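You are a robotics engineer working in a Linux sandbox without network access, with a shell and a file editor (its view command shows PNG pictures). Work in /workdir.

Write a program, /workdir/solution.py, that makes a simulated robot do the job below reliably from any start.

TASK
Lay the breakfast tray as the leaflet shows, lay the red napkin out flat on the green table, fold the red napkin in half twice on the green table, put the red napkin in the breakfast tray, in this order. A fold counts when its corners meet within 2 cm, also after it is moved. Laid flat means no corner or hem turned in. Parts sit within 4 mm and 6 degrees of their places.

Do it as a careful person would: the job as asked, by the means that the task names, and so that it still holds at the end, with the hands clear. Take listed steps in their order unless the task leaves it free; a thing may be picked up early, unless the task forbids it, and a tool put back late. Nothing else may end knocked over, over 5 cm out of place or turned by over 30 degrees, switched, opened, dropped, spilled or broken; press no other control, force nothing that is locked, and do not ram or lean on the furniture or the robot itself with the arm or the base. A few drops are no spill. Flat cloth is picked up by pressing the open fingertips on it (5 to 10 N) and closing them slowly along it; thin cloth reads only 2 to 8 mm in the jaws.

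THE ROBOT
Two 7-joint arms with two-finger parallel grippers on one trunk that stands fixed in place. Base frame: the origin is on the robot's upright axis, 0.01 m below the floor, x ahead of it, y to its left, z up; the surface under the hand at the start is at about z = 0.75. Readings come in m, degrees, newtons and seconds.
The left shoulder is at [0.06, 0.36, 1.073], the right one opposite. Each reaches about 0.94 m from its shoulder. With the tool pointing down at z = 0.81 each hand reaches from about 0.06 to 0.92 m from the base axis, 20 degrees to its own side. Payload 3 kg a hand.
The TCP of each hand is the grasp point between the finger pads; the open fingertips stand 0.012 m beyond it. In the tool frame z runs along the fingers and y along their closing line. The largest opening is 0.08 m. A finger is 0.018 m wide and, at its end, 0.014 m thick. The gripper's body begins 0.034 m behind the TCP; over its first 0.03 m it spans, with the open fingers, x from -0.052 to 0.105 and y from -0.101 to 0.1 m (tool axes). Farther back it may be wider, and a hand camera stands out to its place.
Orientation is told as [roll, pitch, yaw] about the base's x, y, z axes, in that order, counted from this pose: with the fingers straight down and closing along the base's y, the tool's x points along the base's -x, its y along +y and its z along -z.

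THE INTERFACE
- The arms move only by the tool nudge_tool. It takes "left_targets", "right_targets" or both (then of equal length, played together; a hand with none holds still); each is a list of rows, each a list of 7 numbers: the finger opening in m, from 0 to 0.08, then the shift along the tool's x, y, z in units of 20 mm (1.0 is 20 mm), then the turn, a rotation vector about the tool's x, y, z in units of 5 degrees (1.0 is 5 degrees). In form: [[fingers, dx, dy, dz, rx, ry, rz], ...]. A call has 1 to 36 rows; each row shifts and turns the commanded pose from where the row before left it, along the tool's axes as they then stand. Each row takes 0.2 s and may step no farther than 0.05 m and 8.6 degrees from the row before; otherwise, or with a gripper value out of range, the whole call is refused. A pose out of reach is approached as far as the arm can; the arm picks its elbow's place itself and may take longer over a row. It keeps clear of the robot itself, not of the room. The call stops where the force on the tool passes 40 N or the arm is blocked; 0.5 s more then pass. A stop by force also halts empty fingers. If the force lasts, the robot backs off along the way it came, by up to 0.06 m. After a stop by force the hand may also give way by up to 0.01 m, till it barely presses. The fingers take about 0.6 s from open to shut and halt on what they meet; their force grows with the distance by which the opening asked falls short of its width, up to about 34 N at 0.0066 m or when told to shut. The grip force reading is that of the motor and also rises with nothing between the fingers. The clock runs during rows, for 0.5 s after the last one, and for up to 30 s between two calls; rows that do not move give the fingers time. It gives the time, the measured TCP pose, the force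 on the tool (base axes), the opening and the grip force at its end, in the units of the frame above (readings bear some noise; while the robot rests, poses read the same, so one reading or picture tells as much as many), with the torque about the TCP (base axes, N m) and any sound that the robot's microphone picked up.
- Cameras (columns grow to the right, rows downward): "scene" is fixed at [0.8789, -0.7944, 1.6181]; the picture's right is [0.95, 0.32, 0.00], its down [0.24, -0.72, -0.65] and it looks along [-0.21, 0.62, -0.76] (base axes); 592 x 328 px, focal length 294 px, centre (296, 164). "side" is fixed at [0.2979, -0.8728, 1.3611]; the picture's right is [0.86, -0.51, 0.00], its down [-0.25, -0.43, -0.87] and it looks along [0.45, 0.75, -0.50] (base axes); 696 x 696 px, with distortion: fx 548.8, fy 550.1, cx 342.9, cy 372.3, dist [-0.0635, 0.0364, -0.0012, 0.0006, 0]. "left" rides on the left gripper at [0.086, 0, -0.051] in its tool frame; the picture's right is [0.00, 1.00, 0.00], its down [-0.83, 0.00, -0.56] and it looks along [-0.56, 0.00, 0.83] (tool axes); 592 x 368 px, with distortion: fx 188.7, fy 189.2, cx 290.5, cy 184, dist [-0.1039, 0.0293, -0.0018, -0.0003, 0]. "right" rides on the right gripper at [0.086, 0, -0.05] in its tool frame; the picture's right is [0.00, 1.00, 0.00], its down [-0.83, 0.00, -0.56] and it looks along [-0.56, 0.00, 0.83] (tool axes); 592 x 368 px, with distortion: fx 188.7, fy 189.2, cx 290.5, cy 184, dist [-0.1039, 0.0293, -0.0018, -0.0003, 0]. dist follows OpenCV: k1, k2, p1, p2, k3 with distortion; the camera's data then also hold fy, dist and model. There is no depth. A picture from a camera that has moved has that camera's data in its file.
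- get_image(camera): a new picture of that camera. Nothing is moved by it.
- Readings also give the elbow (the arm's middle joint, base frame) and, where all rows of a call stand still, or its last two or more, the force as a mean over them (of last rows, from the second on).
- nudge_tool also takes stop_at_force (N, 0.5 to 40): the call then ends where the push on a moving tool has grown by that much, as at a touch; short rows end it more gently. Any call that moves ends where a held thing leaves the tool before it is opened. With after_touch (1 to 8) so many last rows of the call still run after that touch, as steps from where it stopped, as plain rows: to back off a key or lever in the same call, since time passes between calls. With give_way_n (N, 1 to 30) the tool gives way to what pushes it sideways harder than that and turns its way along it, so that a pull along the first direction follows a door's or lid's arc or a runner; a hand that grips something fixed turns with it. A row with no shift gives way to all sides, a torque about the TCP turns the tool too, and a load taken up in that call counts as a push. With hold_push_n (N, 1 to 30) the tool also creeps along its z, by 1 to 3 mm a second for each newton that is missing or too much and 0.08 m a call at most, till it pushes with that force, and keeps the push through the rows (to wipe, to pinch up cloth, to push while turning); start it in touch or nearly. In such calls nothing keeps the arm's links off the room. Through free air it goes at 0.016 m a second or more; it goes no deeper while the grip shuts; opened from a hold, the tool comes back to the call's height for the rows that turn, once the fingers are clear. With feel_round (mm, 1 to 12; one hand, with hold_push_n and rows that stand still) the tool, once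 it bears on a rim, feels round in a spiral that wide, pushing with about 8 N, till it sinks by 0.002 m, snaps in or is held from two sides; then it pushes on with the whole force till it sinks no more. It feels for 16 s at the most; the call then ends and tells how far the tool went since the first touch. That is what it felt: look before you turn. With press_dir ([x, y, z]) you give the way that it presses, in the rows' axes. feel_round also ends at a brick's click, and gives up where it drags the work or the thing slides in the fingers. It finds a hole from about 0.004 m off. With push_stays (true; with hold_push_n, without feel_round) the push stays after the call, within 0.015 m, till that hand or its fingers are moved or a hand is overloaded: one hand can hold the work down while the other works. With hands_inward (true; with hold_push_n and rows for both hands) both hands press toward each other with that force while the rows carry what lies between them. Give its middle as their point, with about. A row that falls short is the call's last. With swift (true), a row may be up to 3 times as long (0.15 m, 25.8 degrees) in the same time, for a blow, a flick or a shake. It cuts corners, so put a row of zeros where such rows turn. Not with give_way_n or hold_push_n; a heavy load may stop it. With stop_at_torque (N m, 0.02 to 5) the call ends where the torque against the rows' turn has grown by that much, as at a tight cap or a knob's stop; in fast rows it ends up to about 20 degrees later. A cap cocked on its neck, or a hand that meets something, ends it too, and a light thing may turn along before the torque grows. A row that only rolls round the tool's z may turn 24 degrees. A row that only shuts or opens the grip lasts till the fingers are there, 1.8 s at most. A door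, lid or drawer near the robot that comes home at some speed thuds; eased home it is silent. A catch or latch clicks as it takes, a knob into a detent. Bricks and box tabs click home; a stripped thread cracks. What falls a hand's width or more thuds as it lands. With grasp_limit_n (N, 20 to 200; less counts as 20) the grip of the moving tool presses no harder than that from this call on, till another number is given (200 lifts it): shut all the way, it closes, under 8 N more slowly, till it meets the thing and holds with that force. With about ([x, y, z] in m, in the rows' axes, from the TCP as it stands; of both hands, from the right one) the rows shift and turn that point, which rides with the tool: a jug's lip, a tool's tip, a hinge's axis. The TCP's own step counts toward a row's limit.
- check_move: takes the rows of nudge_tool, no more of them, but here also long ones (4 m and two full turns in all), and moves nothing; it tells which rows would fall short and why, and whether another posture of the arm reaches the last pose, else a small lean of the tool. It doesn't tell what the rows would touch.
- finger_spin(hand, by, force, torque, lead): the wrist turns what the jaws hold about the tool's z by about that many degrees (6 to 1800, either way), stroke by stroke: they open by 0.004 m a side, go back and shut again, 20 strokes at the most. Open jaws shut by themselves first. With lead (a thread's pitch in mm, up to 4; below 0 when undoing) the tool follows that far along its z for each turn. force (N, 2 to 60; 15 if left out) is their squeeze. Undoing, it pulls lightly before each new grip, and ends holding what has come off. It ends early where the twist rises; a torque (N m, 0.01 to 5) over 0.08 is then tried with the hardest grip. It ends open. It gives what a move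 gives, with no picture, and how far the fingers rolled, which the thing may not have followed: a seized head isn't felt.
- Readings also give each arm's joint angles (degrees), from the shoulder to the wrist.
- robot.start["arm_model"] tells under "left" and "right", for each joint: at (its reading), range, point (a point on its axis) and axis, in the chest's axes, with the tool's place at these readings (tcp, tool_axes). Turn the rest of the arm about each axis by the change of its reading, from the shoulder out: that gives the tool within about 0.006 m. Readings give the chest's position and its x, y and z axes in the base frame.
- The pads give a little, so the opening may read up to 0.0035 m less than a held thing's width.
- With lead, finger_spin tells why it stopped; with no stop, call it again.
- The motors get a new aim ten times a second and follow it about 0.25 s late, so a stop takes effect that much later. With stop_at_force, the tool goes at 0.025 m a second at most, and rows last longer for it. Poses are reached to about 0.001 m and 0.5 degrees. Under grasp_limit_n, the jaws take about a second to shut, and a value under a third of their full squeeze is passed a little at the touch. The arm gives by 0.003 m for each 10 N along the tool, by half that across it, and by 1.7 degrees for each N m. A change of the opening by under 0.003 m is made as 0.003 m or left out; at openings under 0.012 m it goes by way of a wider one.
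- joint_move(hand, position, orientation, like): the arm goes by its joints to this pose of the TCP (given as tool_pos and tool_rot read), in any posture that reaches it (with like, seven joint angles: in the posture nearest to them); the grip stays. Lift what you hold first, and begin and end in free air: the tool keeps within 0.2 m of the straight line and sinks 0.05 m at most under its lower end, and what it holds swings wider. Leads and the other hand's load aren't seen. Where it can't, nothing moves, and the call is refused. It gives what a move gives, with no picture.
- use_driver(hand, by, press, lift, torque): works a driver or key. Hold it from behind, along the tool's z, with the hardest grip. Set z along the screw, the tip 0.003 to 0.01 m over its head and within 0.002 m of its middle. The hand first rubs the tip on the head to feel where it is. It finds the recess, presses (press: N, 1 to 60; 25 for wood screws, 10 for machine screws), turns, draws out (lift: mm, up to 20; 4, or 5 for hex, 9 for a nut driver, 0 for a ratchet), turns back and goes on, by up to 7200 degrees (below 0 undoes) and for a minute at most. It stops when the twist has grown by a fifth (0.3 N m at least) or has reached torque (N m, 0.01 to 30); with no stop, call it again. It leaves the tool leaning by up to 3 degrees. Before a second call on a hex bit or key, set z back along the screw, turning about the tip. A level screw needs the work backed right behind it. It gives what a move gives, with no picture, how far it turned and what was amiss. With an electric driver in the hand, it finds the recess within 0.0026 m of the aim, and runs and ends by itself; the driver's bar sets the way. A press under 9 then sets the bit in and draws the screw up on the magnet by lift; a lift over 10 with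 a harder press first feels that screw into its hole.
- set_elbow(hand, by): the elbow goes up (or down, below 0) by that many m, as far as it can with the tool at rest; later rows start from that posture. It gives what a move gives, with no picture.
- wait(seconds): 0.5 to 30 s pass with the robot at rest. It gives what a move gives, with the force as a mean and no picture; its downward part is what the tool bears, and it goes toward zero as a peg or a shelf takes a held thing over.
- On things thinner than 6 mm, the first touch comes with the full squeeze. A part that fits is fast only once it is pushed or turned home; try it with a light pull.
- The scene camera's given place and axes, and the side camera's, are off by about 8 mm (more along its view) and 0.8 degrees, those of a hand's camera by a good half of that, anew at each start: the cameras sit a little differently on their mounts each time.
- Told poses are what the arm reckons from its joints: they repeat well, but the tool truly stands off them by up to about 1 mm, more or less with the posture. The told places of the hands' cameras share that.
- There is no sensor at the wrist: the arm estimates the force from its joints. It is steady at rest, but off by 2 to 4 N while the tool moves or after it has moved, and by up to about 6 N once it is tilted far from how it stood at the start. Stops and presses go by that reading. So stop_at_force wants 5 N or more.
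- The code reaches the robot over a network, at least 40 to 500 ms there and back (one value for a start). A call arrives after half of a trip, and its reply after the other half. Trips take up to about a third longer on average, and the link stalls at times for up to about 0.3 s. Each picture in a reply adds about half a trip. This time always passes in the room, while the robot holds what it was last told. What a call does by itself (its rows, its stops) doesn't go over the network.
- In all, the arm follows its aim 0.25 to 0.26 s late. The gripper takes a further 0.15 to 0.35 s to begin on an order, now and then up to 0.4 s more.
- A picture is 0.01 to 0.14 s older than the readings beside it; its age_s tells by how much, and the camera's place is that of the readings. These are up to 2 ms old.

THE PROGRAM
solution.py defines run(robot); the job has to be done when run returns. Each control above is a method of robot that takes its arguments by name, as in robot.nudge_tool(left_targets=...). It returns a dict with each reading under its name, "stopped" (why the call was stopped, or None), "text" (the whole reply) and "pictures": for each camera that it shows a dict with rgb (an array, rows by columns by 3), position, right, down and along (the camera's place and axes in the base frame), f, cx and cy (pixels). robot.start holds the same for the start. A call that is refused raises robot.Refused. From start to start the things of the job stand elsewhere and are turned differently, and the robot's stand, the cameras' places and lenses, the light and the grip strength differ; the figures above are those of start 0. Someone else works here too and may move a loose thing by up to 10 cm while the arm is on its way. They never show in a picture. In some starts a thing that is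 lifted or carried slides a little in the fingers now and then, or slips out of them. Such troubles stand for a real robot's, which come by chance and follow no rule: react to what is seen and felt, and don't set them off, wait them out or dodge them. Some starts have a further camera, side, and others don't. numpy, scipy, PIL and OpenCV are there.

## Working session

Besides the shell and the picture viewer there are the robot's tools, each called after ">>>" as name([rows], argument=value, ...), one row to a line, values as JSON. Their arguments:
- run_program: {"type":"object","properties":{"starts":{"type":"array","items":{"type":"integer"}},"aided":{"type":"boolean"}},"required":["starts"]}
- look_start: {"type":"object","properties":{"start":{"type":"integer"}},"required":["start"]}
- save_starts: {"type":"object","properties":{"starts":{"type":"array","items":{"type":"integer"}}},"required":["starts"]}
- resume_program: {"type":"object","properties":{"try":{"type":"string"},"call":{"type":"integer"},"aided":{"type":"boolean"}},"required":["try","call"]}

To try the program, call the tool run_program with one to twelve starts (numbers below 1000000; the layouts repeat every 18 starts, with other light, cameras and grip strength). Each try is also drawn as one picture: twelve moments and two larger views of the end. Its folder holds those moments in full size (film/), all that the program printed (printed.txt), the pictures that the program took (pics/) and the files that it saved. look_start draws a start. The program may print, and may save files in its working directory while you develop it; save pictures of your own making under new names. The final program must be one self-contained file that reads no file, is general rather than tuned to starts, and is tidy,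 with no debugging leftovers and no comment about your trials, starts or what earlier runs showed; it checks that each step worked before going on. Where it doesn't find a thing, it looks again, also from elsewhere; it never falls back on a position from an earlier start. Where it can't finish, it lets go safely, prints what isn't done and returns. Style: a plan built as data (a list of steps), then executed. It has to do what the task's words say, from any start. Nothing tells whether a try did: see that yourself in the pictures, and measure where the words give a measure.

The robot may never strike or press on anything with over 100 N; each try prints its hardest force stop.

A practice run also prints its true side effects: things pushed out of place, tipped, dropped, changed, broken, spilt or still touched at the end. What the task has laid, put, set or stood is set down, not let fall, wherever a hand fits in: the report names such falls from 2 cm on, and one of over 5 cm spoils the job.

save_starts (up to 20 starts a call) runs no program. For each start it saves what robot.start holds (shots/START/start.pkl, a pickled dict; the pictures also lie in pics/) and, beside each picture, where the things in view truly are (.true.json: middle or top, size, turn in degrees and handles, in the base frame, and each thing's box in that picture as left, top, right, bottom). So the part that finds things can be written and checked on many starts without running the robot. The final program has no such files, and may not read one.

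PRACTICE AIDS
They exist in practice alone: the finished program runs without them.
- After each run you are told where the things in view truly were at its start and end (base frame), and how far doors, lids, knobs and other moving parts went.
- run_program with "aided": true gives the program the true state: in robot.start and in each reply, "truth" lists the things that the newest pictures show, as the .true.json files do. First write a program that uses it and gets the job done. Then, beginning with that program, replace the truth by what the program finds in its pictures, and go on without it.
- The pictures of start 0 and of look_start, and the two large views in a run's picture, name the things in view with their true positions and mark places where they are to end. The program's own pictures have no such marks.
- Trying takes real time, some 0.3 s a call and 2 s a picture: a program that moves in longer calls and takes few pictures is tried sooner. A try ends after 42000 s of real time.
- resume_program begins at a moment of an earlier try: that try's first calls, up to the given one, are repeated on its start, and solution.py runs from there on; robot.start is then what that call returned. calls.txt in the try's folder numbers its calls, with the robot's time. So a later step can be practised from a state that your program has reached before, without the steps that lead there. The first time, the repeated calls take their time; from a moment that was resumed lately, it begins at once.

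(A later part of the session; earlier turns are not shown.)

```bash
cd /workdir && cat src/80_cloth.py src/85_lift.py
```

```text
# ---------------------------------------------------------------- seeing the napkin

NAPKIN, DIAGONAL = 0.368, 0.52
EDGE_STEP = 0.002
SQUARE_ENOUGH = 0.3

# A corner's sides are the directions in which the outline leaves it: onward and backward.
# Its squareness, from 0 to 1, is how much it looks like one of the napkin's own corners lying flat.
Corner = namedtuple("Corner", "point sides squareness")
# A quadrangle's corners are front left, back left, back right and front right; each side follows its corner.
# Its tips are the outline's farthest points toward them, and the outline strays that far from its sides.
Quadrangle = namedtuple("Quadrangle", "corners sides tips stray")


def line_through(points):
    middle = points.mean(axis=0)
    direction = np.linalg.svd(points - middle, full_matrices=False)[2][0]
    return middle, direction * np.sign(direction @ (points[-1] - points[0]))


def crossing(first, second):
    """Where two lines meet, each a point and a direction."""
    (a, along_a), (b, along_b) = first, second
    return a + along_a * np.linalg.lstsq(np.c_[along_a, -along_b], b - a, rcond=None)[0][0]


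class Sheet:
    """The napkin's outline as it shows from above."""

    def __init__(self, bench, views):
        surface = shifted(bench.table, [0, 0, 0.002, 0, 0, 0])
        self.views = views
        self.chart = chart = Chart(views, surface, bench.table_half + 0.05, 0.002)
        red = chart.opened(chart.closest["red"] & ~chart.bare, 0.002)
        blurred = chart.closest["wood"] & (chart.distance_to(chart.bare) < 0.007) & (chart.distance_to(red) < 0.007)
        found = patches(ndimage.binary_fill_holes(~chart.opened(~(red | blurred), 0.004)))
        if not found or found[0].sum() * chart.cell ** 2 < 0.05 * NAPKIN ** 2:
            raise Setback("the napkin is nowhere to be seen")
        self.mask = found[0]
        self.openness = self.mask.sum() * (chart.cell / NAPKIN) ** 2
        self.middle = at_height(chart.points[self.mask].mean(axis=0), bench.top)
        self.edge = self.sharpened(self.traced())
        self.depth = chart.depth_in(self.mask)
        shade = np.log(chart.rgb[..., 0] + 10)
        self.creases = abs(cv2.GaussianBlur(shade, (0, 0), 1) - cv2.GaussianBlur(shade, (0, 0), 2))
        angles = angle_between(*(np.roll(self.edge, k, axis=0) - self.edge for k in (14, -14)))
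        peaks = (angles == ndimage.minimum_filter1d(angles, 21, mode="wrap")) & (angles < 150)
        corners = [self.corner_at(k) for k in np.flatnonzero(peaks)]
        self.corners = [c for c in corners if np.cross(*c.sides)[2] > 0]

    def traced(self):
        """Evenly spaced points counter-clockwise round the mask."""
        cells = cv2.findContours(self.mask.astype(np.uint8), cv2.RETR_EXTERNAL, cv2.CHAIN_APPROX_NONE)[0][0]
        loop = ndimage.gaussian_filter1d(self.chart.point(cells[:, 0, ::-1]), 1, axis=0, mode="wrap")
        run = np.r_[0, np.cumsum(norm(np.diff(loop, axis=0)))]
        return np.array([np.interp(np.arange(0, run[-1], EDGE_STEP), run, c) for c in loop.T]).T

    def sharpened(self, edge):
        """The outline moved to where the colour is midway between the napkin's and that of the ground."""
        out = np.cross(unit(np.roll(edge, -2, axis=0) - np.roll(edge, 2, axis=0)), UP)
        across = edge[:, None] + out[:, None] * np.linspace(-0.0075, 0.0075, 16)[:, None]
        r, g, _ = sample(self.chart.rgb, self.chart.cells(across)[..., ::-1]).T
        redness = (r - g) / (r + g + 10)
        share = np.clip((redness - redness[-1] + 0.005) / (abs(redness[0] - redness[-1]) + 0.01), 0, 1)
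        return edge + out * 0.016 * (share.mean(axis=0)[:, None] - 0.5)

    def corner_at(self, k):
        """The corner at this point of the outline, judged near its tip and, as that may be bent, farther off."""
        near = (norm(self.chart.points - self.edge[k]) < 0.08) & (self.depth > 0.009)
        roughness = max(np.percentile(self.creases[near], 95) - 0.015, 0) if near.any() else 0.1
        readings = []
        for first, last, trust in ((4, 24, 1.0), (18, 42, 0.75)):
            runs = [self.edge[(k + way * np.arange(first, last)) % len(self.edge)] for way in (1, -1)]
            lines = [line_through(run) for run in runs]
            meeting, sides = crossing(*lines), np.array([along for _, along in lines])
            waviness = max(norm(np.cross(run - middle, along)).max() for run, (middle, along) in zip(runs, lines))
            flaws = [(angle_between(*sides) - 90) / 18, norm(meeting - self.edge[k]) / (first * EDGE_STEP),
                     waviness / 0.006, roughness / 0.025]
            squareness = trust * np.exp(-norm(flaws) ** 2)
            if squareness > SQUARE_ENOUGH or not readings:
                readings.append(Corner(meeting if squareness > SQUARE_ENOUGH else self.edge[k], sides, squareness))
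        return max(readings, key=lambda corner: corner.squareness)

    def quadrangle(self, facing):
        """The four-sided figure closest to the outline, with its front about toward this heading."""
        rough, _ = self.chart.rectangle(self.mask)
        rough = level_frame(rough[:3, 3], wrapped(bearing(rough[:, 0]), facing, 90))
        tips = [(placed(inverse(rough), self.edge) @ heading(way)).argmax() for way in (45, 135, 225, 315)]
        starts, ends, strays = [], [], []
        for first, last in zip(tips, np.roll(tips, -1)):
            side = np.roll(self.edge, -first, axis=0)[8:max((last - first) % len(self.edge) - 8, 12)]
            middle, along = line_through(side)
            out = np.cross(along, UP)
            offsets = (side - middle) @ out
            starts.append((middle + out * np.median(offsets[:20]), along))
            ends.append((middle + out * np.median(offsets[-20:]), along))
            strays.append(abs(offsets).max())
        corners = np.array([crossing(starts[k], ends[k - 1]) for k in range(4)])
        return Quadrangle(corners, norm(np.roll(corners, -1, axis=0) - corners), self.edge[tips],
                          max(*strays, *cdist(corners, self.edge).min(axis=1)))

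    def pinch_site(self, point, yaw, gap):
        """The place nearest to the point where both open fingertips stand on the cloth, or None."""
        sites = point + square_of_shifts(0.09, 0.002)
        footprint = box((-0.011, 0.011), (-gap / 2 - 0.013, gap / 2 + 0.013), (0, 0), 0.05)[::2]
        depths = self.chart.read(self.depth, sites[:, None] + placed(level_frame([0, 0, 0], yaw), footprint))
        sites = sites[depths.min(axis=1) > 0.003]
        return sites[norm(sites - point).argmin()] if len(sites) else None


def is_rectangle(quadrangle, length, width, tolerance):
    return quadrangle.stray < tolerance and abs(quadrangle.sides - [length, width] * 2).max() < 1.5 * tolerance


def look_at_napkin(bench):
    """Look down from both sides on where the napkin was last; if it isn't there, find it and look again."""
    arms = bench.arms
    arms.gap.update(dict.fromkeys(HANDS, OPEN))
    yaw = bearing(bench.table[:, 0])
    for _ in range(3):
        if bench.napkin is None:
            views = [view for standpoint in STANDPOINTS[0] for view in bench.look_from_above(*standpoint)]
            bench.napkin = Sheet(bench, views).middle
        expected, bench.napkin = bench.napkin, None
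        above = np.r_[np.clip(expected[:2], (0.4, -0.13), (0.66, 0.16)), bench.top + 0.36]
        bench.travel({hand: bench.reaching(hand, above + 0.19 * side * heading(yaw + 90), yaw - 90 * side)
                      for hand, side in SIDE.items()})
        sheet = Sheet(bench, [arms.look(hand) for hand in HANDS])
        bench.napkin = sheet.middle
        if norm(sheet.middle - expected) < 0.12:
            return sheet
    raise Setback("the napkin does not stay where it is")


# ---------------------------------------------------------------- holding the napkin

# How far from its shoulder a hand works: high over the table, down on it, and there with room to spare.
HIGH_RANGE, LOW_RANGE, EASY_RANGE = (0.27, 0.88), (0.38, 0.82), (0.39, 0.78)
ARMS_APART = 0.018
CLOTH_READS = (0.001, 0.02)
SPLAY = 0.02
PINCH_PUSH, RESTING_PUSH = 9, 5

# A pinch's pose is that of the open fingers on the cloth. As they shut, the one on the tool's
# +y or -y side may keep its place: then still is 1 or -1, else 0.
Pinch = namedtuple("Pinch", "pose gap still")
# How cloth is laid down: how long and wide it lies, how far the hands go while it sinks, how high they end,
# and how they are to stand about its middle when they take it next.
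Drape = namedtuple("Drape", "length width run height next_stance")


def face_to_face(distance, yaw):
    """The stance of two hands that face each other, the left one with this yaw."""
    return {hand: pose(-side * distance / 2 * heading(yaw), yaw + 90 - 90 * side) for hand, side in SIDE.items()}


def find_lanes(bench, stance, drape, facings):
    """Places to end a lay in, each after how tight it is there for the cloth and for hands that stand like this.

    The roomiest come first; above a tightness of 1, something hardly fits.
    """
    def off(mask):
        distances = -chart.depth_in(mask)
        return lambda points: chart.read(distances, points, 1)

    def on_table(points):
        return 1.5 * (bench.table_half - 0.025 - abs(placed(inverse(bench.table), points)[:, :2])).min(axis=1)

    def least(margin, offsets):
        return np.min([margin(ends + offset) for offset in offsets], axis=0)

    chart = bench.chart
    bench.note_heights()
    off_things, off_tall_things = off(bench.heights[0] > 0.003), off(bench.heights[0] > 0.03)
    off_loose_things = off((bench.fixed > 0) & (chart.distance_to(bench.on_tray | bench.tall) > 0.03))
    ends = chart.points[::3, ::3].reshape(-1, 3)
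    lanes = []
    for facing in facings:
        lane, forward = level_frame([0, 0, 0], facing), level_frame([0, 0, 0], wrapped(facing, 0, 180))
        across = (-drape.width / 2, drape.width / 2)
        lying, swept = (placed(lane, box((0.015 - length, 0.015), across, (0, 0), 0.03)[::2])
                        for length in (drape.length, drape.run + 0.03))
        margins = [least(on_table, lying), least(off_things, lying) - 0.01, least(off_loose_things, swept) - 0.025,
                   least(off_tall_things, swept) + 0.02]
        stations = [(stance, 0, LOW_RANGE, 0.02), (stance, drape.run, HIGH_RANGE, 0.08),
                    (drape.next_stance, drape.length / 2 - 0.015, EASY_RANGE, 0.01)]
        for (poses, back, (near, far), leeway), hand in product(stations, HANDS):
            if hand in poses:
                tool = level_frame(-back * heading(facing)) @ forward @ tool_frame(poses[hand])
                stretch = norm((ends + tool[:3, 3] - bench.arms.shoulder[hand])[:, :2])
                body = placed(tool, HAND_BODY[::7])
                margins += [stretch - near, 1.5 * (far - stretch), least(off_tall_things, body) + leeway,
                            2 * least(bench.before_wall, body) - 0.02]
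        tightness = np.exp(-np.array(margins) / 0.015).sum(axis=0)
        tightness += 6 * (ends[:, 1] - drape.length / 2 * lane[1, 0]) ** 2
        for _ in range(3):
            end = ends[tightness.argmin()]
            lanes.append((tightness.min(), np.r_[end[:2], drape.height, facing]))
            tightness[norm(ends - end) < 0.025] = np.inf
    return sorted(lanes, key=lambda option: option[0])


def ways_to_lay(bench, stance, drape, facings):
    """Lanes with their drapes, the best first. A long run is worth some tightness: it opens curled corners."""
    drapes = [(cost, drape._replace(run=drape.length + more)) for cost, more in ((0, 0.13), (0.5, 0.08), (1.5, 0.03))]
    options = [(tightness + cost, lane, drape) for cost, drape in drapes
               for tightness, lane in find_lanes(bench, stance, drape, facings)]
    return [option[1:] for option in sorted(options, key=lambda option: option[0])]


def behind(place, back, height):
    return np.r_[place[:2] - back * heading(place[3])[:2], height, place[3]]


def descent(lane, drape):
    """The places that the hands pass as they lay cloth down in this lane."""
    return [behind(lane, drape.run, drape.length + 0.025), behind(lane, drape.run - 0.01, drape.length + 0.003),
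            behind(lane, drape.length - 0.03, drape.length - 0.04), behind(lane, 0.02, drape.height + 0.005), lane]


class Lift:
    """Pinches that are led as one. A place tells where their middle is: [x, y, height, heading]."""

    def __init__(self, bench, pinches, facing):
        self.bench, self.arms, self.pinches = bench, bench.arms, pinches
        poses = {hand: p + np.r_[still * gap / 2 * heading(p[5] + 90), 0, 0, 0]
                 for hand, (p, gap, still) in pinches.items()}
        middle = np.mean([p[:3] for p in poses.values()], axis=0)
        self.place = np.r_[middle - UP * bench.top, facing]
        self.offsets = {hand: carried(p, inverse(level_frame(middle, facing))) for hand, p in poses.items()}
        self.way_in = {hand: [raised(pinch.pose, 0.1), pinch.pose] for hand, pinch in pinches.items()}

    def stance(self):
        """The hands' poses about their middle when they stand side by side."""
        about_turn = level_frame([0, 0, 0], self.place[3] - wrapped(self.place[3], 0, 180))
        return {hand: carried(p, about_turn) for hand, p in self.offsets.items()}

    def poses(self, place):
        motion = level_frame(place[:3] + UP * self.bench.top, place[3])
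        poses = {hand: carried(p, motion) for hand, p in self.offsets.items()}
        return {hand: self.bench.reaching(hand, p[:3], p[5]) for hand, p in poses.items()}

    def paths(self, *places):
        stops = [self.place, *places]
        passed = [self.poses(place) for a, b in zip(stops, stops[1:])
                  for place in np.linspace(a, b, int(max(norm((b - a)[:3]) / 0.1, abs(b - a)[3] / 12)) + 2)[1:]]
        return {hand: [poses[hand] for poses in passed] for hand in self.offsets}

    def lead(self, *places, speed=0.12, **options):
        self.arms.move(self.paths(*places), speed, **options)
        self.place = places[-1]

    def fits(self, *places):
        """Whether the hands have room and the arms keep clear of each other on the way through these places."""
        paths = self.paths(*places)
        passed = [dict(zip(paths, poses)) for poses in zip(*paths.values())]
        return (all(self.bench.room(hand, p) > -0.008 for poses in passed for hand, p in poses.items())
                and all(len(poses) == 1 or self.arms.gap_between(poses) > ARMS_APART for poses in passed))

    def can_pass(self, *places):
        """Whether the robot, too, finds that way possible from the posture that it has now."""
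        return self.fits(*places) and self.arms.can_follow({hand: self.way_in[hand] + path
                                                            for hand, path in self.paths(*places).items()})

    def look_closely(self, sheet):
        """The napkin's outline, measured better from not far above the pinches."""
        self.bench.travel({hand: raised(pinch.pose, 0.15) for hand, pinch in self.pinches.items()})
        return Sheet(self.bench, sheet.views + [self.arms.look(hand) for hand in self.pinches])

    def touch_down(self):
        self.arms.follow({hand: [at_height(self.arms.aim[hand], self.bench.top + FINGERTIP + 0.005)]
                          for hand in self.pinches}, 0.025, stop_at_force=7)

    def get_ready(self, posture):
        """High above the table, turn the hands as the pinches need them and park an idle one.

        Close to its shoulder, an arm presses steadily only with the elbow out.
        """
        bench, arms = self.bench, self.arms
        arms.move({hand: [bench.reaching(hand, arms.aim[hand][:3], self.pinches[hand].pose[5])
                          if hand in self.pinches else bench.parked(hand)] for hand in HANDS})
        for hand, pinch in self.pinches.items():
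            arms.set_elbow(hand, posture if norm(arms.outward(hand, pinch.pose)) > 0.42 else ELBOW_OUT)

    def approach(self):
        """Set the open fingertips on the cloth."""
        self.arms.gap.update({hand: pinch.gap for hand, pinch in self.pinches.items()})
        self.bench.travel({hand: raised(pinch.pose, 0.04) for hand, pinch in self.pinches.items()})
        self.touch_down()

    def press_and_slide(self, motions):
        """Set the fingertips on the cloth and take it along as each hand makes its level motion."""
        arms = self.arms
        self.approach()
        self.slide_fingers({hand: arms.gap[hand] for hand in motions}, 1, 5, hold_push_n=RESTING_PUSH)
        arms.follow({hand: [carried(arms.aim[hand], motion)] for hand, motion in motions.items()}, 0.035,
                    hold_push_n=RESTING_PUSH)
        self.withdraw()

    def slide_fingers(self, gaps, rows, pause, **options):
        """Bring the pressing fingertips to these openings; those that are to keep their place do so."""
        slides = {hand: pinch.still * (self.arms.gap[hand] - gaps[hand]) / 2 for hand, pinch in self.pinches.items()}
        self.arms.jaws(gaps, rows, pause, slides, **options)

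    def close(self, push):
        self.slide_fingers(dict.fromkeys(self.pinches, 0.0), 12, 7, hold_push_n=push, grasp_limit_n=SQUEEZE)
        self.arms.follow({hand: [raised(self.arms.aim[hand], 0.008)] for hand in self.pinches}, 0.02)

    def take(self, push=PINCH_PUSH):
        """Press the open fingertips on the cloth, close them slowly along it and make sure that they hold it."""
        bench = self.bench
        earlier, bench.tried = bench.tried, bench.tried + [pinch.pose for pinch in self.pinches.values()]
        self.approach()
        self.close(push)
        self.way_in = {hand: [] for hand in self.pinches}
        missed = [pinch.pose for hand, pinch in self.pinches.items()
                  if not CLOTH_READS[0] < self.arms.opening(hand) < CLOTH_READS[1]]
        if missed:
            bench.tried = earlier + missed
            self.unpinch()
            self.withdraw()
            raise Setback("the fingers did not catch the napkin")

    def check(self):
        if min(self.arms.opening(hand) for hand in self.pinches) < CLOTH_READS[0]:
            raise Setback("the napkin slipped from the fingers")

    def shake(self, stroke):
        arms = self.arms
        arms.move({hand: [arms.aim[hand] + np.r_[stroke, 0, 0, 0], arms.aim[hand]] * 2 for hand in self.pinches},
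                  0.74, swift=True)
        arms.rest(0.7)
        arms.aim.update({hand: arms.measured(hand) for hand in self.pinches})

    def span(self):
        return norm((self.offsets["left"] - self.offsets["right"])[:2])

    def set_apart(self, span):
        for p in self.offsets.values():
            p[:2] = 0, np.sign(p[1]) * span / 2

    def toe_out(self, angle):
        for p in self.offsets.values():
            p[5] += np.sign(p[1]) * angle

    def stretch(self):
        """Move the hands apart till the cloth between them is taut, then ease it a little."""
        least = self.span()
        self.set_apart(max(least, 0.4))
        self.arms.follow(self.paths(self.place), 0.008, stop_at_force=5)
        self.set_apart(max(least, norm((self.arms.measured("left") - self.arms.measured("right"))[:3]) - 0.012))
        self.lead(self.place)

    def lay(self, lane, drape, speed):
        """Let the hanging hem graze the table, then sink while going ahead, so that the cloth trails out flat."""
        start, *onward = descent(lane, drape)
        self.bench.napkin = at_height(behind(lane, drape.length / 2, 0)[:3], self.bench.top)
        self.lead(start, speed=0.2)
        self.arms.rest(1.5)
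        self.lead(*onward, speed=speed)

    def unpinch(self):
        """Loosen the fingers, then open them while they press, which smooths their pleat out."""
        self.touch_down()
        self.arms.jaws(dict.fromkeys(self.pinches, 0.012), 2)
        self.slide_fingers({hand: pinch.gap for hand, pinch in self.pinches.items()}, 10, 5, hold_push_n=RESTING_PUSH)

    def let_go_of_hem(self):
        """Land moving back and inward, which splays the drooping corners; then open, and draw the slack out."""
        spare = self.arms.gap_between(self.poses(self.place)) - 0.015
        self.set_apart(self.span() - np.clip(spare, 0, 2 * SPLAY))
        self.lead(behind(self.place, SPLAY, FINGERTIP + 0.01), speed=0.05)
        self.unpinch()
        lane = level_frame([0, 0, 0], self.place[3])
        pulls = {hand: placed(lane, [2 * SPLAY, np.sign(p[1]) * SPLAY, 0]) for hand, p in self.offsets.items()}
        self.arms.follow({hand: [self.arms.aim[hand] + np.r_[pull, 0, 0, 0]] for hand, pull in pulls.items()}, 0.03,
                         hold_push_n=RESTING_PUSH)

    def push_over(self):
        """Open the fingers and lay the ridge that stood between them over to the front."""
        self.arms.jaws(dict.fromkeys(self.pinches, 0.03), 3)
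        self.arms.follow(self.paths(behind(self.place, -0.04, 0.03)), 0.06)
        self.withdraw()

    def withdraw(self):
        self.arms.follow({hand: [raised(self.arms.aim[hand], 0.06)] for hand in self.pinches}, 0.08)
```

```bash
cd /workdir && cat src/90_napkin.py src/95_plan.py
```

```text
# ---------------------------------------------------------------- spreading the napkin

# A grip is a way to take a corner: how wide the fingers open, and what it costs to close them
# at this or that angle to the corner's side.
Grip = namedtuple("Grip", "gap costs")
NEAT_GRIP = Grip(0.048, {0: 0.0, 90: 0.08, 180: 0.0, 270: 0.08})
ROUGH_GRIP = Grip(0.06, {askew: 0.05 + abs(wrapped(askew, 0, 180)) / 2000 for askew in range(0, 360, 15)})
BY_A_HEM = Drape(0.36, 0.37, 0.39, 0.04, face_to_face(0.33, -90))
BY_A_DIAGONAL = Drape(0.29, 0.48, 0.32, 0.05, {})
BY_A_CORNER = Drape(0.46, 0.2, 0.47, 0.03, {})
SHAKING_HEIGHT = 0.42


def is_flat(quadrangle):
    return is_rectangle(quadrangle, NAPKIN, NAPKIN, 0.01)


def hem_likeness(first, second):
    """How much two corners of the outline look like the ends of one hem, from 0 to 1."""
    ends = [a.squareness * (1 + 2 * np.exp(-(angle_between(a.sides, b.point - a.point).min() / 18) ** 2))
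            for a, b in ((first, second), (second, first))]
    return (sum(ends) + 4 * np.exp(-((norm(first.point - second.point) - NAPKIN) / 0.13) ** 2)) / 10


def has_room(bench, hand, pinch):
    """Whether the hand gets to this pinch on the table or in the tray's bed, clear of other things."""
    tips = placed(tool_frame(pinch.pose), finger_points(pinch.gap))
    over_table = abs(placed(inverse(bench.table), tips)[:, :2]) < bench.table_half - 0.002
    return (bench.room(hand, pinch.pose) > 0 and over_table.all() and bench.clearance(tips) > -TRAY_FLOOR - 0.004
            and norm(bench.arms.outward(hand, pinch.pose)) > LOW_RANGE[0] - 0.03)


def corner_pinches(bench, sheet, hand, corner, toward, turn):
    """The pinches of a corner after which the hand can turn that much, each with its cost, the best first."""
    side = min(corner.sides, key=lambda direction: angle_between(direction, toward))
    options = []
    for grip in (NEAT_GRIP, ROUGH_GRIP) if corner.squareness > SQUARE_ENOUGH / 2 else (ROUGH_GRIP,):
        for askew, cost in grip.costs.items():
            yaw = wrapped(bearing(side) + 90 + askew, MIDDLE_YAW[hand])
            site = sheet.pinch_site(corner.point, yaw, grip.gap)
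            if site is None or abs(yaw + turn - MIDDLE_YAW[hand]) > 115:
                continue
            still = np.sign((site - corner.point) @ heading(yaw + 90))
            pinch = Pinch(bench.reaching(hand, at_height(site, bench.top + FINGERTIP), yaw), grip.gap, still)
            cost += (norm(site - corner.point) + max(EASY_RANGE[0] - norm(bench.arms.outward(hand, site)), 0)
                     + abs(yaw + turn) / 20000 + abs(pinch.pose[4]) / 600 + 0.025 * bench.times_tried(pinch.pose))
            if has_room(bench, hand, pinch):
                options.append((cost, pinch))
    return sorted(options, key=lambda option: option[0])


def lifts_by_two_corners(bench, sheet):
    """Lifts by two corners of the outline that lie about side by side, the most promising first.

    A napkin that is mostly open keeps its face up, unless several lays in a row have failed that way.
    """
    def promise(pair):
        repeats = sum(norm(p[:2] - corner.point[:2]) < 0.1 for p, corner in product(bench.tried, pair))
        repeats += 2 * sum(norm(lane[:2] - (pair[0].point + pair[1].point)[:2] / 2) < 0.1 for lane in bench.lays[-3:])
        return hem_likeness(*pair) - 0.06 * repeats

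    yaw = bearing(bench.table[:, 0])
    pairs = [(a, b) for a, b in product(sheet.corners, repeat=2)
             if norm(a.point - b.point) > 0.2 and abs(bearing(a.point - b.point) - 90) < 60]
    stance = {hand: pose([0, 0.12 * SIDE[hand], 0]) for hand in HANDS}
    lanes = {way: find_lanes(bench, stance, BY_A_HEM, [yaw + way])[0][1] for way in (0, 180)}
    keep_face = sheet.openness > 0.7 and len(bench.lays) % 4 < 3
    for left, right in sorted(pairs, key=promise, reverse=True)[:8]:
        ahead = bearing(left.point - right.point) - 90
        inward = heading(ahead) * np.sign((sheet.middle - left.point) @ heading(ahead))
        lane = lanes[180 if keep_face and inward @ heading(ahead) > 0 else 0]
        taut = hem_likeness(left, right) > 0.6 and norm(left.point - right.point) > NAPKIN - 0.015
        options = product(corner_pinches(bench, sheet, "left", left, right.point - left.point, yaw - ahead)[:12],
                          corner_pinches(bench, sheet, "right", right, left.point - right.point, yaw - ahead)[:12])
        lifts = (Lift(bench, {"left": a, "right": b}, lane[3] + ahead - yaw)
                 for (_, a), (_, b) in sorted(options, key=lambda pair: pair[0][0] + pair[1][0]))
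        for lift in islice((lift for lift in lifts if lift.fits(lift.place)), 2):
            drape = BY_A_HEM._replace(length=NAPKIN + FINGERTIP - abs((lift.place[:3] - left.point) @ inward))
            if lift.fits(*way_up(lift, lane), *descent(lane, drape._replace(run=drape.length))):
                yield lift, lane, drape, taut


def way_up(lift, lane):
    return behind(lift.place, 0, 0.3), behind(lane, 0.17, SHAKING_HEIGHT)


def hang_by_two_corners(bench, lift, lane, drape, taut):
    """Lift the napkin, shake it out and lay it down again, with a long run if there is room for one."""
    lift.take()
    lift.lead(*way_up(lift, lane), speed=0.2)
    lift.shake(-0.08 * UP)
    lift.check()
    if not taut:
        lift.stretch()
    lift.shake(-0.09 * bench.table[:3, 0])
    if lift.span() + 2 * drape.length > 2.9 * NAPKIN:
        drape = BY_A_DIAGONAL
    ways = (way for way in ways_to_lay(bench, lift.stance(), drape, [lane[3]]) if lift.can_pass(*descent(*way)))
    lane, drape = next(ways, (lane, drape._replace(run=drape.length)))
    lift.lay(behind(lane, SPLAY, drape.height), drape._replace(run=drape.run - SPLAY), 0.15)
    lift.let_go_of_hem()
    lift.withdraw()
    bench.tried = []
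    bench.lays.append(lane)


def hang_by_one_corner(bench, sheet):
    """Lift the napkin by one point and lay it across the table at full length: its far tip is then a corner."""
    options = []
    for hand in HANDS:
        stance = {hand: pose([0, 0, 0], MIDDLE_YAW[hand])}
        tightness, lane = find_lanes(bench, stance, BY_A_CORNER, (-125, -105, -85, -60, 60, 85, 105, 125))[0]
        options += [(cost - 0.02 * corner.squareness + 0.05 * tightness, hand, pinch, lane) for corner in sheet.corners
                    for cost, pinch in corner_pinches(bench, sheet, hand, corner, sheet.middle - corner.point, 0)]
    if not options:
        raise Setback("no hand can take the napkin where it lies")
    _, hand, pinch, lane = min(options, key=lambda option: option[0])
    lift = Lift(bench, {hand: pinch}, lane[3] + pinch.pose[5] - MIDDLE_YAW[hand])
    lift.get_ready(ELBOW_UP)
    lift.take()
    lift.lead(behind(lift.place, 0, 0.3), behind(lane, 0.25, 0.53), speed=0.2)
    lift.shake(-0.1 * UP)
    lift.check()
    lift.lay(lane, BY_A_CORNER, 0.17)
    lift.push_over()
    bench.tried = []


def uncover(bench, part):
    """Lift the napkin off the part and lay it back toward its own middle."""
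    sheet, hidden = Sheet(bench, bench.views), at_height(bench.parts[part][:3, 3], bench.top)
    away = unit(sheet.middle - hidden)
    beside = [Corner(hidden + distance * away, [away], 0) for distance in (0.08, 0.1, 0.12)]
    bench.note_heights()
    options = [(cost + norm(spot.point - hidden), hand, pinch) for spot, hand in product(beside, HANDS)
               for cost, pinch in corner_pinches(bench, sheet, hand, spot, away, 0)]
    if options:
        _, hand, pinch = min(options, key=lambda option: option[0])
        lift = Lift(bench, {hand: pinch._replace(still=0)}, bearing(away))
        lift.get_ready(ELBOW_UP)
        lift.take()
        lift.lead(behind(lift.place, 0, 0.12), behind(lift.place, -0.08, 0.12), behind(lift.place, -0.12, 0.05),
                  speed=0.06)
        lift.push_over()


def shake_out(bench, sheet):
    if sheet.openness < 0.7:
        bench.lays = []
    for lift, lane, drape, taut in islice(lifts_by_two_corners(bench, sheet), 5):
        lift.get_ready(ELBOW_UP)
        if lift.can_pass(*way_up(lift, lane), *descent(lane, drape._replace(run=drape.length))):
            return hang_by_two_corners(bench, lift, lane, drape, taut)
    hang_by_one_corner(bench, sheet)


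def pressing(bench, hand, point, inward, stroke):
    """Shut fingertips on the cloth, as near to the point as they can stand and then go outward by the stroke."""
    for inset, yaw in product(np.arange(0, 0.11, 0.015), (90, 45, 0)):
        site = at_height(point + inset * inward, bench.top + FINGERTIP)
        end = Pinch(bench.reaching(hand, site, bearing(bench.table[:, 0]) - SIDE[hand] * yaw), 0.0, 0)
        start = end._replace(pose=carried(end.pose, level_frame(stroke * inward)))
        if has_room(bench, hand, end) and has_room(bench, hand, start):
            return start
    return None


def pull_taut(bench, ends, length):
    """Hold one end down and stroke the cloth toward the other till they lie this far apart; tells if it could."""
    fixed, loose = sorted(ends, key=lambda end: -end[0])
    way, slack = unit(loose - fixed), length - norm(loose - fixed)
    holder, stroker = HANDS if way[1] < 0 else HANDS[::-1]
    presses = {holder: pressing(bench, holder, fixed + 0.03 * way, way, 0),
               stroker: pressing(bench, stroker, loose - 0.025 * way, -way, slack)}
    if any(press is None for press in presses.values()):
        return False
    hands = Lift(bench, presses, 0)
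    hands.get_ready(ELBOW_OUT)
    if not hands.can_pass(hands.place):
        return False
    hands.press_and_slide({holder: np.eye(4), stroker: level_frame(slack * way)})
    return True


def smooth_out(bench):
    """Pull an almost open napkin taut along its diagonals till it lies square; gives its outline."""
    for pulls_left in range(3, -1, -1):
        sheet = look_at_napkin(bench)
        quadrangle = sheet.quadrangle(0)
        diagonals = norm(quadrangle.tips[:2] - quadrangle.tips[2:])
        square = is_flat(quadrangle) and diagonals.min() > max(diagonals.max(), DIAGONAL) - 0.008
        hopeless = sheet.openness < 0.8 or diagonals.min() < DIAGONAL - 0.05
        if square or hopeless or not pulls_left:
            break
        if not pull_taut(bench, quadrangle.tips[diagonals.argmin()::2], DIAGONAL + 0.008):
            break
    return sheet


def spread_napkin(bench):
    """Hang the napkin from its corners, lay it down and smooth it, till it lies flat where it can be folded."""
    for _ in range(8):
        sheet = smooth_out(bench)
        if is_flat(sheet.quadrangle(0)) and any(lifts_to_fold(bench, sheet, FIRST_FOLD)):
            return
        shake_out(bench, sheet)
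    raise Setback("the napkin does not lie flat")


# ---------------------------------------------------------------- folding the napkin

# A fold halves the napkin's length. The first one is laid askew, so that the hands can stand
# one behind the other for the second without the arms meeting.
Fold = namedtuple("Fold", "width gap push drape facings")
FIRST_FOLD = Fold(NAPKIN, 0.06, PINCH_PUSH, Drape(0.185, 0.37, 0.31, 0.028, face_to_face(0.15, 0)), (-45, 135))
SECOND_FOLD = Fold(NAPKIN / 2, OPEN, RESTING_PUSH, Drape(0.185, 0.26, 0.31, 0.028, {"right": pose([0, 0, 0], 60)}),
                   (0, 180))
HEM_INSET, CREASE_INSET = 0.018, 0.011
FOLDING_HEIGHT = 0.21


def lifts_to_fold(bench, sheet, fold):
    """Lifts by both ends of the line that the fold is to lie on, with their lanes; the roomiest first."""
    yaw, doubled = bearing(bench.table[:, 0]), fold.width < NAPKIN
    quadrangle = sheet.quadrangle(wrapped(bench.creases[0] + 90, yaw, 180) if doubled else yaw)
    if not is_rectangle(quadrangle, NAPKIN, fold.width, 0.02):
        return
    ends = dict(zip(HANDS, quadrangle.corners.reshape(2, 2, 3).mean(axis=1)))
    ahead = bearing(ends["left"] - ends["right"]) - 90
    pinches = {}
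    for hand in HANDS:
        inward = unit(ends[other(hand)] - ends[hand])
        inset = CREASE_INSET if doubled and inward @ heading(bench.creases[0]) < 0 else HEM_INSET
        inset += np.median((sheet.edge[norm(sheet.edge - ends[hand]) < 0.05] - ends[hand]) @ inward)
        site = at_height(ends[hand] + inset * inward, bench.top + FINGERTIP)
        pinches[hand] = Pinch(pose(site, bearing(inward)), fold.gap, 0)
        if not has_room(bench, hand, pinches[hand]):
            return
    stance = Lift(bench, pinches, ahead).stance()
    for lane, drape in ways_to_lay(bench, stance, fold.drape, yaw + np.array(fold.facings)):
        lift = Lift(bench, pinches, ahead + lane[3] - wrapped(lane[3], yaw, 180))
        if lift.fits(behind(lift.place, 0, FOLDING_HEIGHT), *descent(lane, drape)):
            yield lift, lane, drape


def check_halves(bench, lift):
    pass


def fold_napkin(bench, fold):
    """Raise the napkin by its middle line, so that the halves come together, and lay it down doubled."""
    sheet = look_at_napkin(bench)
    for lift, *_ in islice(lifts_to_fold(bench, sheet, fold), 1):
        lift.get_ready(ELBOW_OUT)
        sheet = lift.look_closely(sheet)
    for lift, lane, drape in lifts_to_fold(bench, sheet, fold):
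        if lift.can_pass(behind(lift.place, 0, FOLDING_HEIGHT), *descent(lane, drape)):
            break
    else:
        shake_out(bench, look_at_napkin(bench))
        raise Undone("the napkin does not lie ready for this fold")
    lift.take(fold.push)
    check_halves(bench, lift)
    bench.creases = lane[3] + np.r_[0, bench.creases[0] - lift.place[3]]
    lift.lead(behind(lift.place, 0, FOLDING_HEIGHT))
    lift.lay(lane, drape, 0.08)
    lift.check()
    lift.push_over()
    bench.tried = list(bench.arms.aim.values())
    if not is_rectangle(look_at_napkin(bench).quadrangle(lane[3]), NAPKIN / 2, fold.width, 0.02):
        raise Undone("the fold is askew")


# ---------------------------------------------------------------- putting the napkin in the tray

PACKET_REACH = 0.13
TIP_GAP = 0.055


def packet_frame(bench, sheet):
    """The twice folded napkin's frame: under its middle, x toward the tip in which the creases meet."""
    quadrangle = sheet.quadrangle(bench.creases[0])
    if not is_rectangle(quadrangle, NAPKIN / 2, NAPKIN / 2, 0.03):
        raise Undone("the napkin is no longer neatly folded")
    middle = bench.napkin = at_height(quadrangle.corners.mean(axis=0), bench.top)
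    tip = max(quadrangle.corners, key=lambda corner: corner @ sum(map(heading, bench.creases)))
    return level_frame(middle, bearing(tip - middle))


def look_down(bench, where):
    """Look straight down on this frame with the right hand's camera."""
    yaw = bearing(bench.tray[:, 0]) + 45
    bench.arms.gap["right"] = OPEN
    bench.send("right", pose(at_height(where[:3, 3], bench.top + 0.2) + 0.02 * heading(yaw), yaw))
    return [bench.arms.look("right")]


def slide_packet(bench, packet, goal):
    """Press on the middle of the folded napkin, which holds its layers together, and slide it to the goal."""
    turn = bearing((goal @ inverse(packet))[:, 0])
    hand = Lift(bench, {"right": Pinch(pose(packet[:3, 3] + UP * FINGERTIP, 60 - turn / 2), OPEN, 0)}, 0)
    hand.press_and_slide({"right": goal @ inverse(packet)})
    bench.creases += turn


def draw_over_rim(bench, sheet, entered):
    """Pinch the folded napkin's tip, where all layers hang together, and draw it low into the tray."""
    way = bearing(entered[:, 0])
    tip = sheet.edge[(sheet.edge @ heading(way)).argmax()]
    site = at_height(tip - (TIP_GAP / 2 - 0.002) * heading(way), bench.top + FINGERTIP)
    lift = Lift(bench, {"right": Pinch(pose(site, way + 90), TIP_GAP, 1)}, way)
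    lift.take(RESTING_PUSH)
    end = np.r_[placed(entered, [PACKET_REACH - TIP_GAP, 0, 0])[:2], TRAY_FLOOR + 0.03, way]
    left = norm((end - lift.place)[:2])
    lift.lead(behind(lift.place, 0, 0.04), behind(end, 0.8 * left, 0.065), behind(end, 0.45 * left, 0.065),
              behind(end, 0.15 * left, 0.045), end, speed=0.05)
    lift.check()
    lift.push_over()


def by_the_bed(bench, inward=0.0, aside=0.0, turn=0.0):
    """A frame near the middle of the tray's bed; its x points the way that the napkin comes in."""
    return bench.tray @ level_frame([TRAY_BED[0], 0, 0], -90) @ level_frame([inward, aside, 0], turn)


def put_napkin_in_tray(bench):
    """Slide the folded napkin up to the tray, draw it in tip first and turn it square, so that no layer hangs free."""
    packet = packet_frame(bench, look_at_napkin(bench))
    bench.follow_tray(look_down(bench, by_the_bed(bench)))
    progress = (inverse(by_the_bed(bench)) @ packet)[0, 3]
    if progress < -TRAY_HALF[1] - NAPKIN / 4:
        waiting = by_the_bed(bench, -TRAY_HALF[1] - 0.04 - PACKET_REACH, -0.01)
        slide_packet(bench, packet, waiting)
        packet = waiting
    if progress < -0.04:
        draw_over_rim(bench, Sheet(bench, look_down(bench, packet)), by_the_bed(bench, -0.01, -0.01))
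    for _ in range(3):
        sheet = Sheet(bench, look_down(bench, by_the_bed(bench)))
        bench.follow_tray(sheet.views)
        packet = packet_frame(bench, sheet)
        if abs(placed(inverse(by_the_bed(bench)), sheet.edge)[:, :2]).max() < TRAY_BED_HALF:
            return
        slide_packet(bench, packet, by_the_bed(bench, turn=45))
    raise Undone("the napkin does not lie within the tray")


# ---------------------------------------------------------------- the plan

Step = namedtuple("Step", "name action arguments attempts")

PLAN = [
    Step("find the table and the tray", Bench.get_bearings, (), 3),
    Step("stand the juice glass in the tray", lay_part, (GLASS, 0), 10),
    Step("stand the egg cup in the tray", lay_part, (CUP, 1), 10),
    Step("stand the honey jar in the tray", lay_part, (JAR, 2), 10),
    Step("stand the salt shaker in the tray", lay_part, (SHAKER, 3), 10),
    Step("set the egg in its cup", lay_part, (EGG, CUP), 10),
    Step("chart the cleared table", Bench.survey, (STANDPOINTS[0],), 3),
    Step("lay the napkin out flat", spread_napkin, (), 60),
    Step("fold the napkin in half", fold_napkin, (FIRST_FOLD,), 20),
    Step("fold the napkin in half again", fold_napkin, (SECOND_FOLD,), 16),
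    Step("put the napkin in the tray", put_napkin_in_tray, (), 12),
]


def free_hands(bench):
    """Set down whatever the hands still hold, open them and raise them clear."""
    arms = bench.arms
    if bench.table is None:
        return
    arms.rest(1.0)
    holding = [hand for hand in HANDS if arms.gap[hand] == 0 and arms.opening(hand) > 0.001]
    if holding and bench.napkin is not None:
        middle = np.mean([arms.aim[hand][:3] for hand in holding], axis=0)
        if middle[2] > bench.top + OVER_THINGS:
            arms.follow({hand: [arms.aim[hand] + np.r_[(bench.napkin - middle)[:2], 0, 0, 0, 0]] for hand in holding}, 0.1)
    if holding:
        arms.follow({hand: [at_height(arms.aim[hand], min(arms.aim[hand][2], bench.top + 0.04))] for hand in holding},
                    0.025, stop_at_force=8)
    shut = [hand for hand in HANDS if arms.gap[hand] == 0]
    if shut:
        arms.jaws({hand: min(arms.opening(hand) + 0.025, OPEN) for hand in shut}, 3)
    arms.follow({hand: [bench.aloft(hand, arms.aim[hand], OVER_THINGS)] for hand in HANDS}, 0.1)


def run(robot):
    bench = Bench(robot)
    attempts, current = [0] * len(PLAN), 0
    while current < len(PLAN) and attempts[current] < PLAN[current].attempts:
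        step = PLAN[current]
        attempts[current] += 1
        try:
            step.action(bench, *step.arguments)
            current += 1
        except (Setback, robot.Refused) as trouble:
            print(f"{step.name}: {trouble}")
            free_hands(bench)
            if isinstance(trouble, Undone):
                current = [step.action for step in PLAN].index(spread_napkin)
    if bench.table is not None:
        bench.arms.follow({hand: bench.route(hand, bench.parked(hand), OVER_THINGS) for hand in HANDS}, 0.24)
    for step in PLAN[current:]:
        print("not done:", step.name)
```

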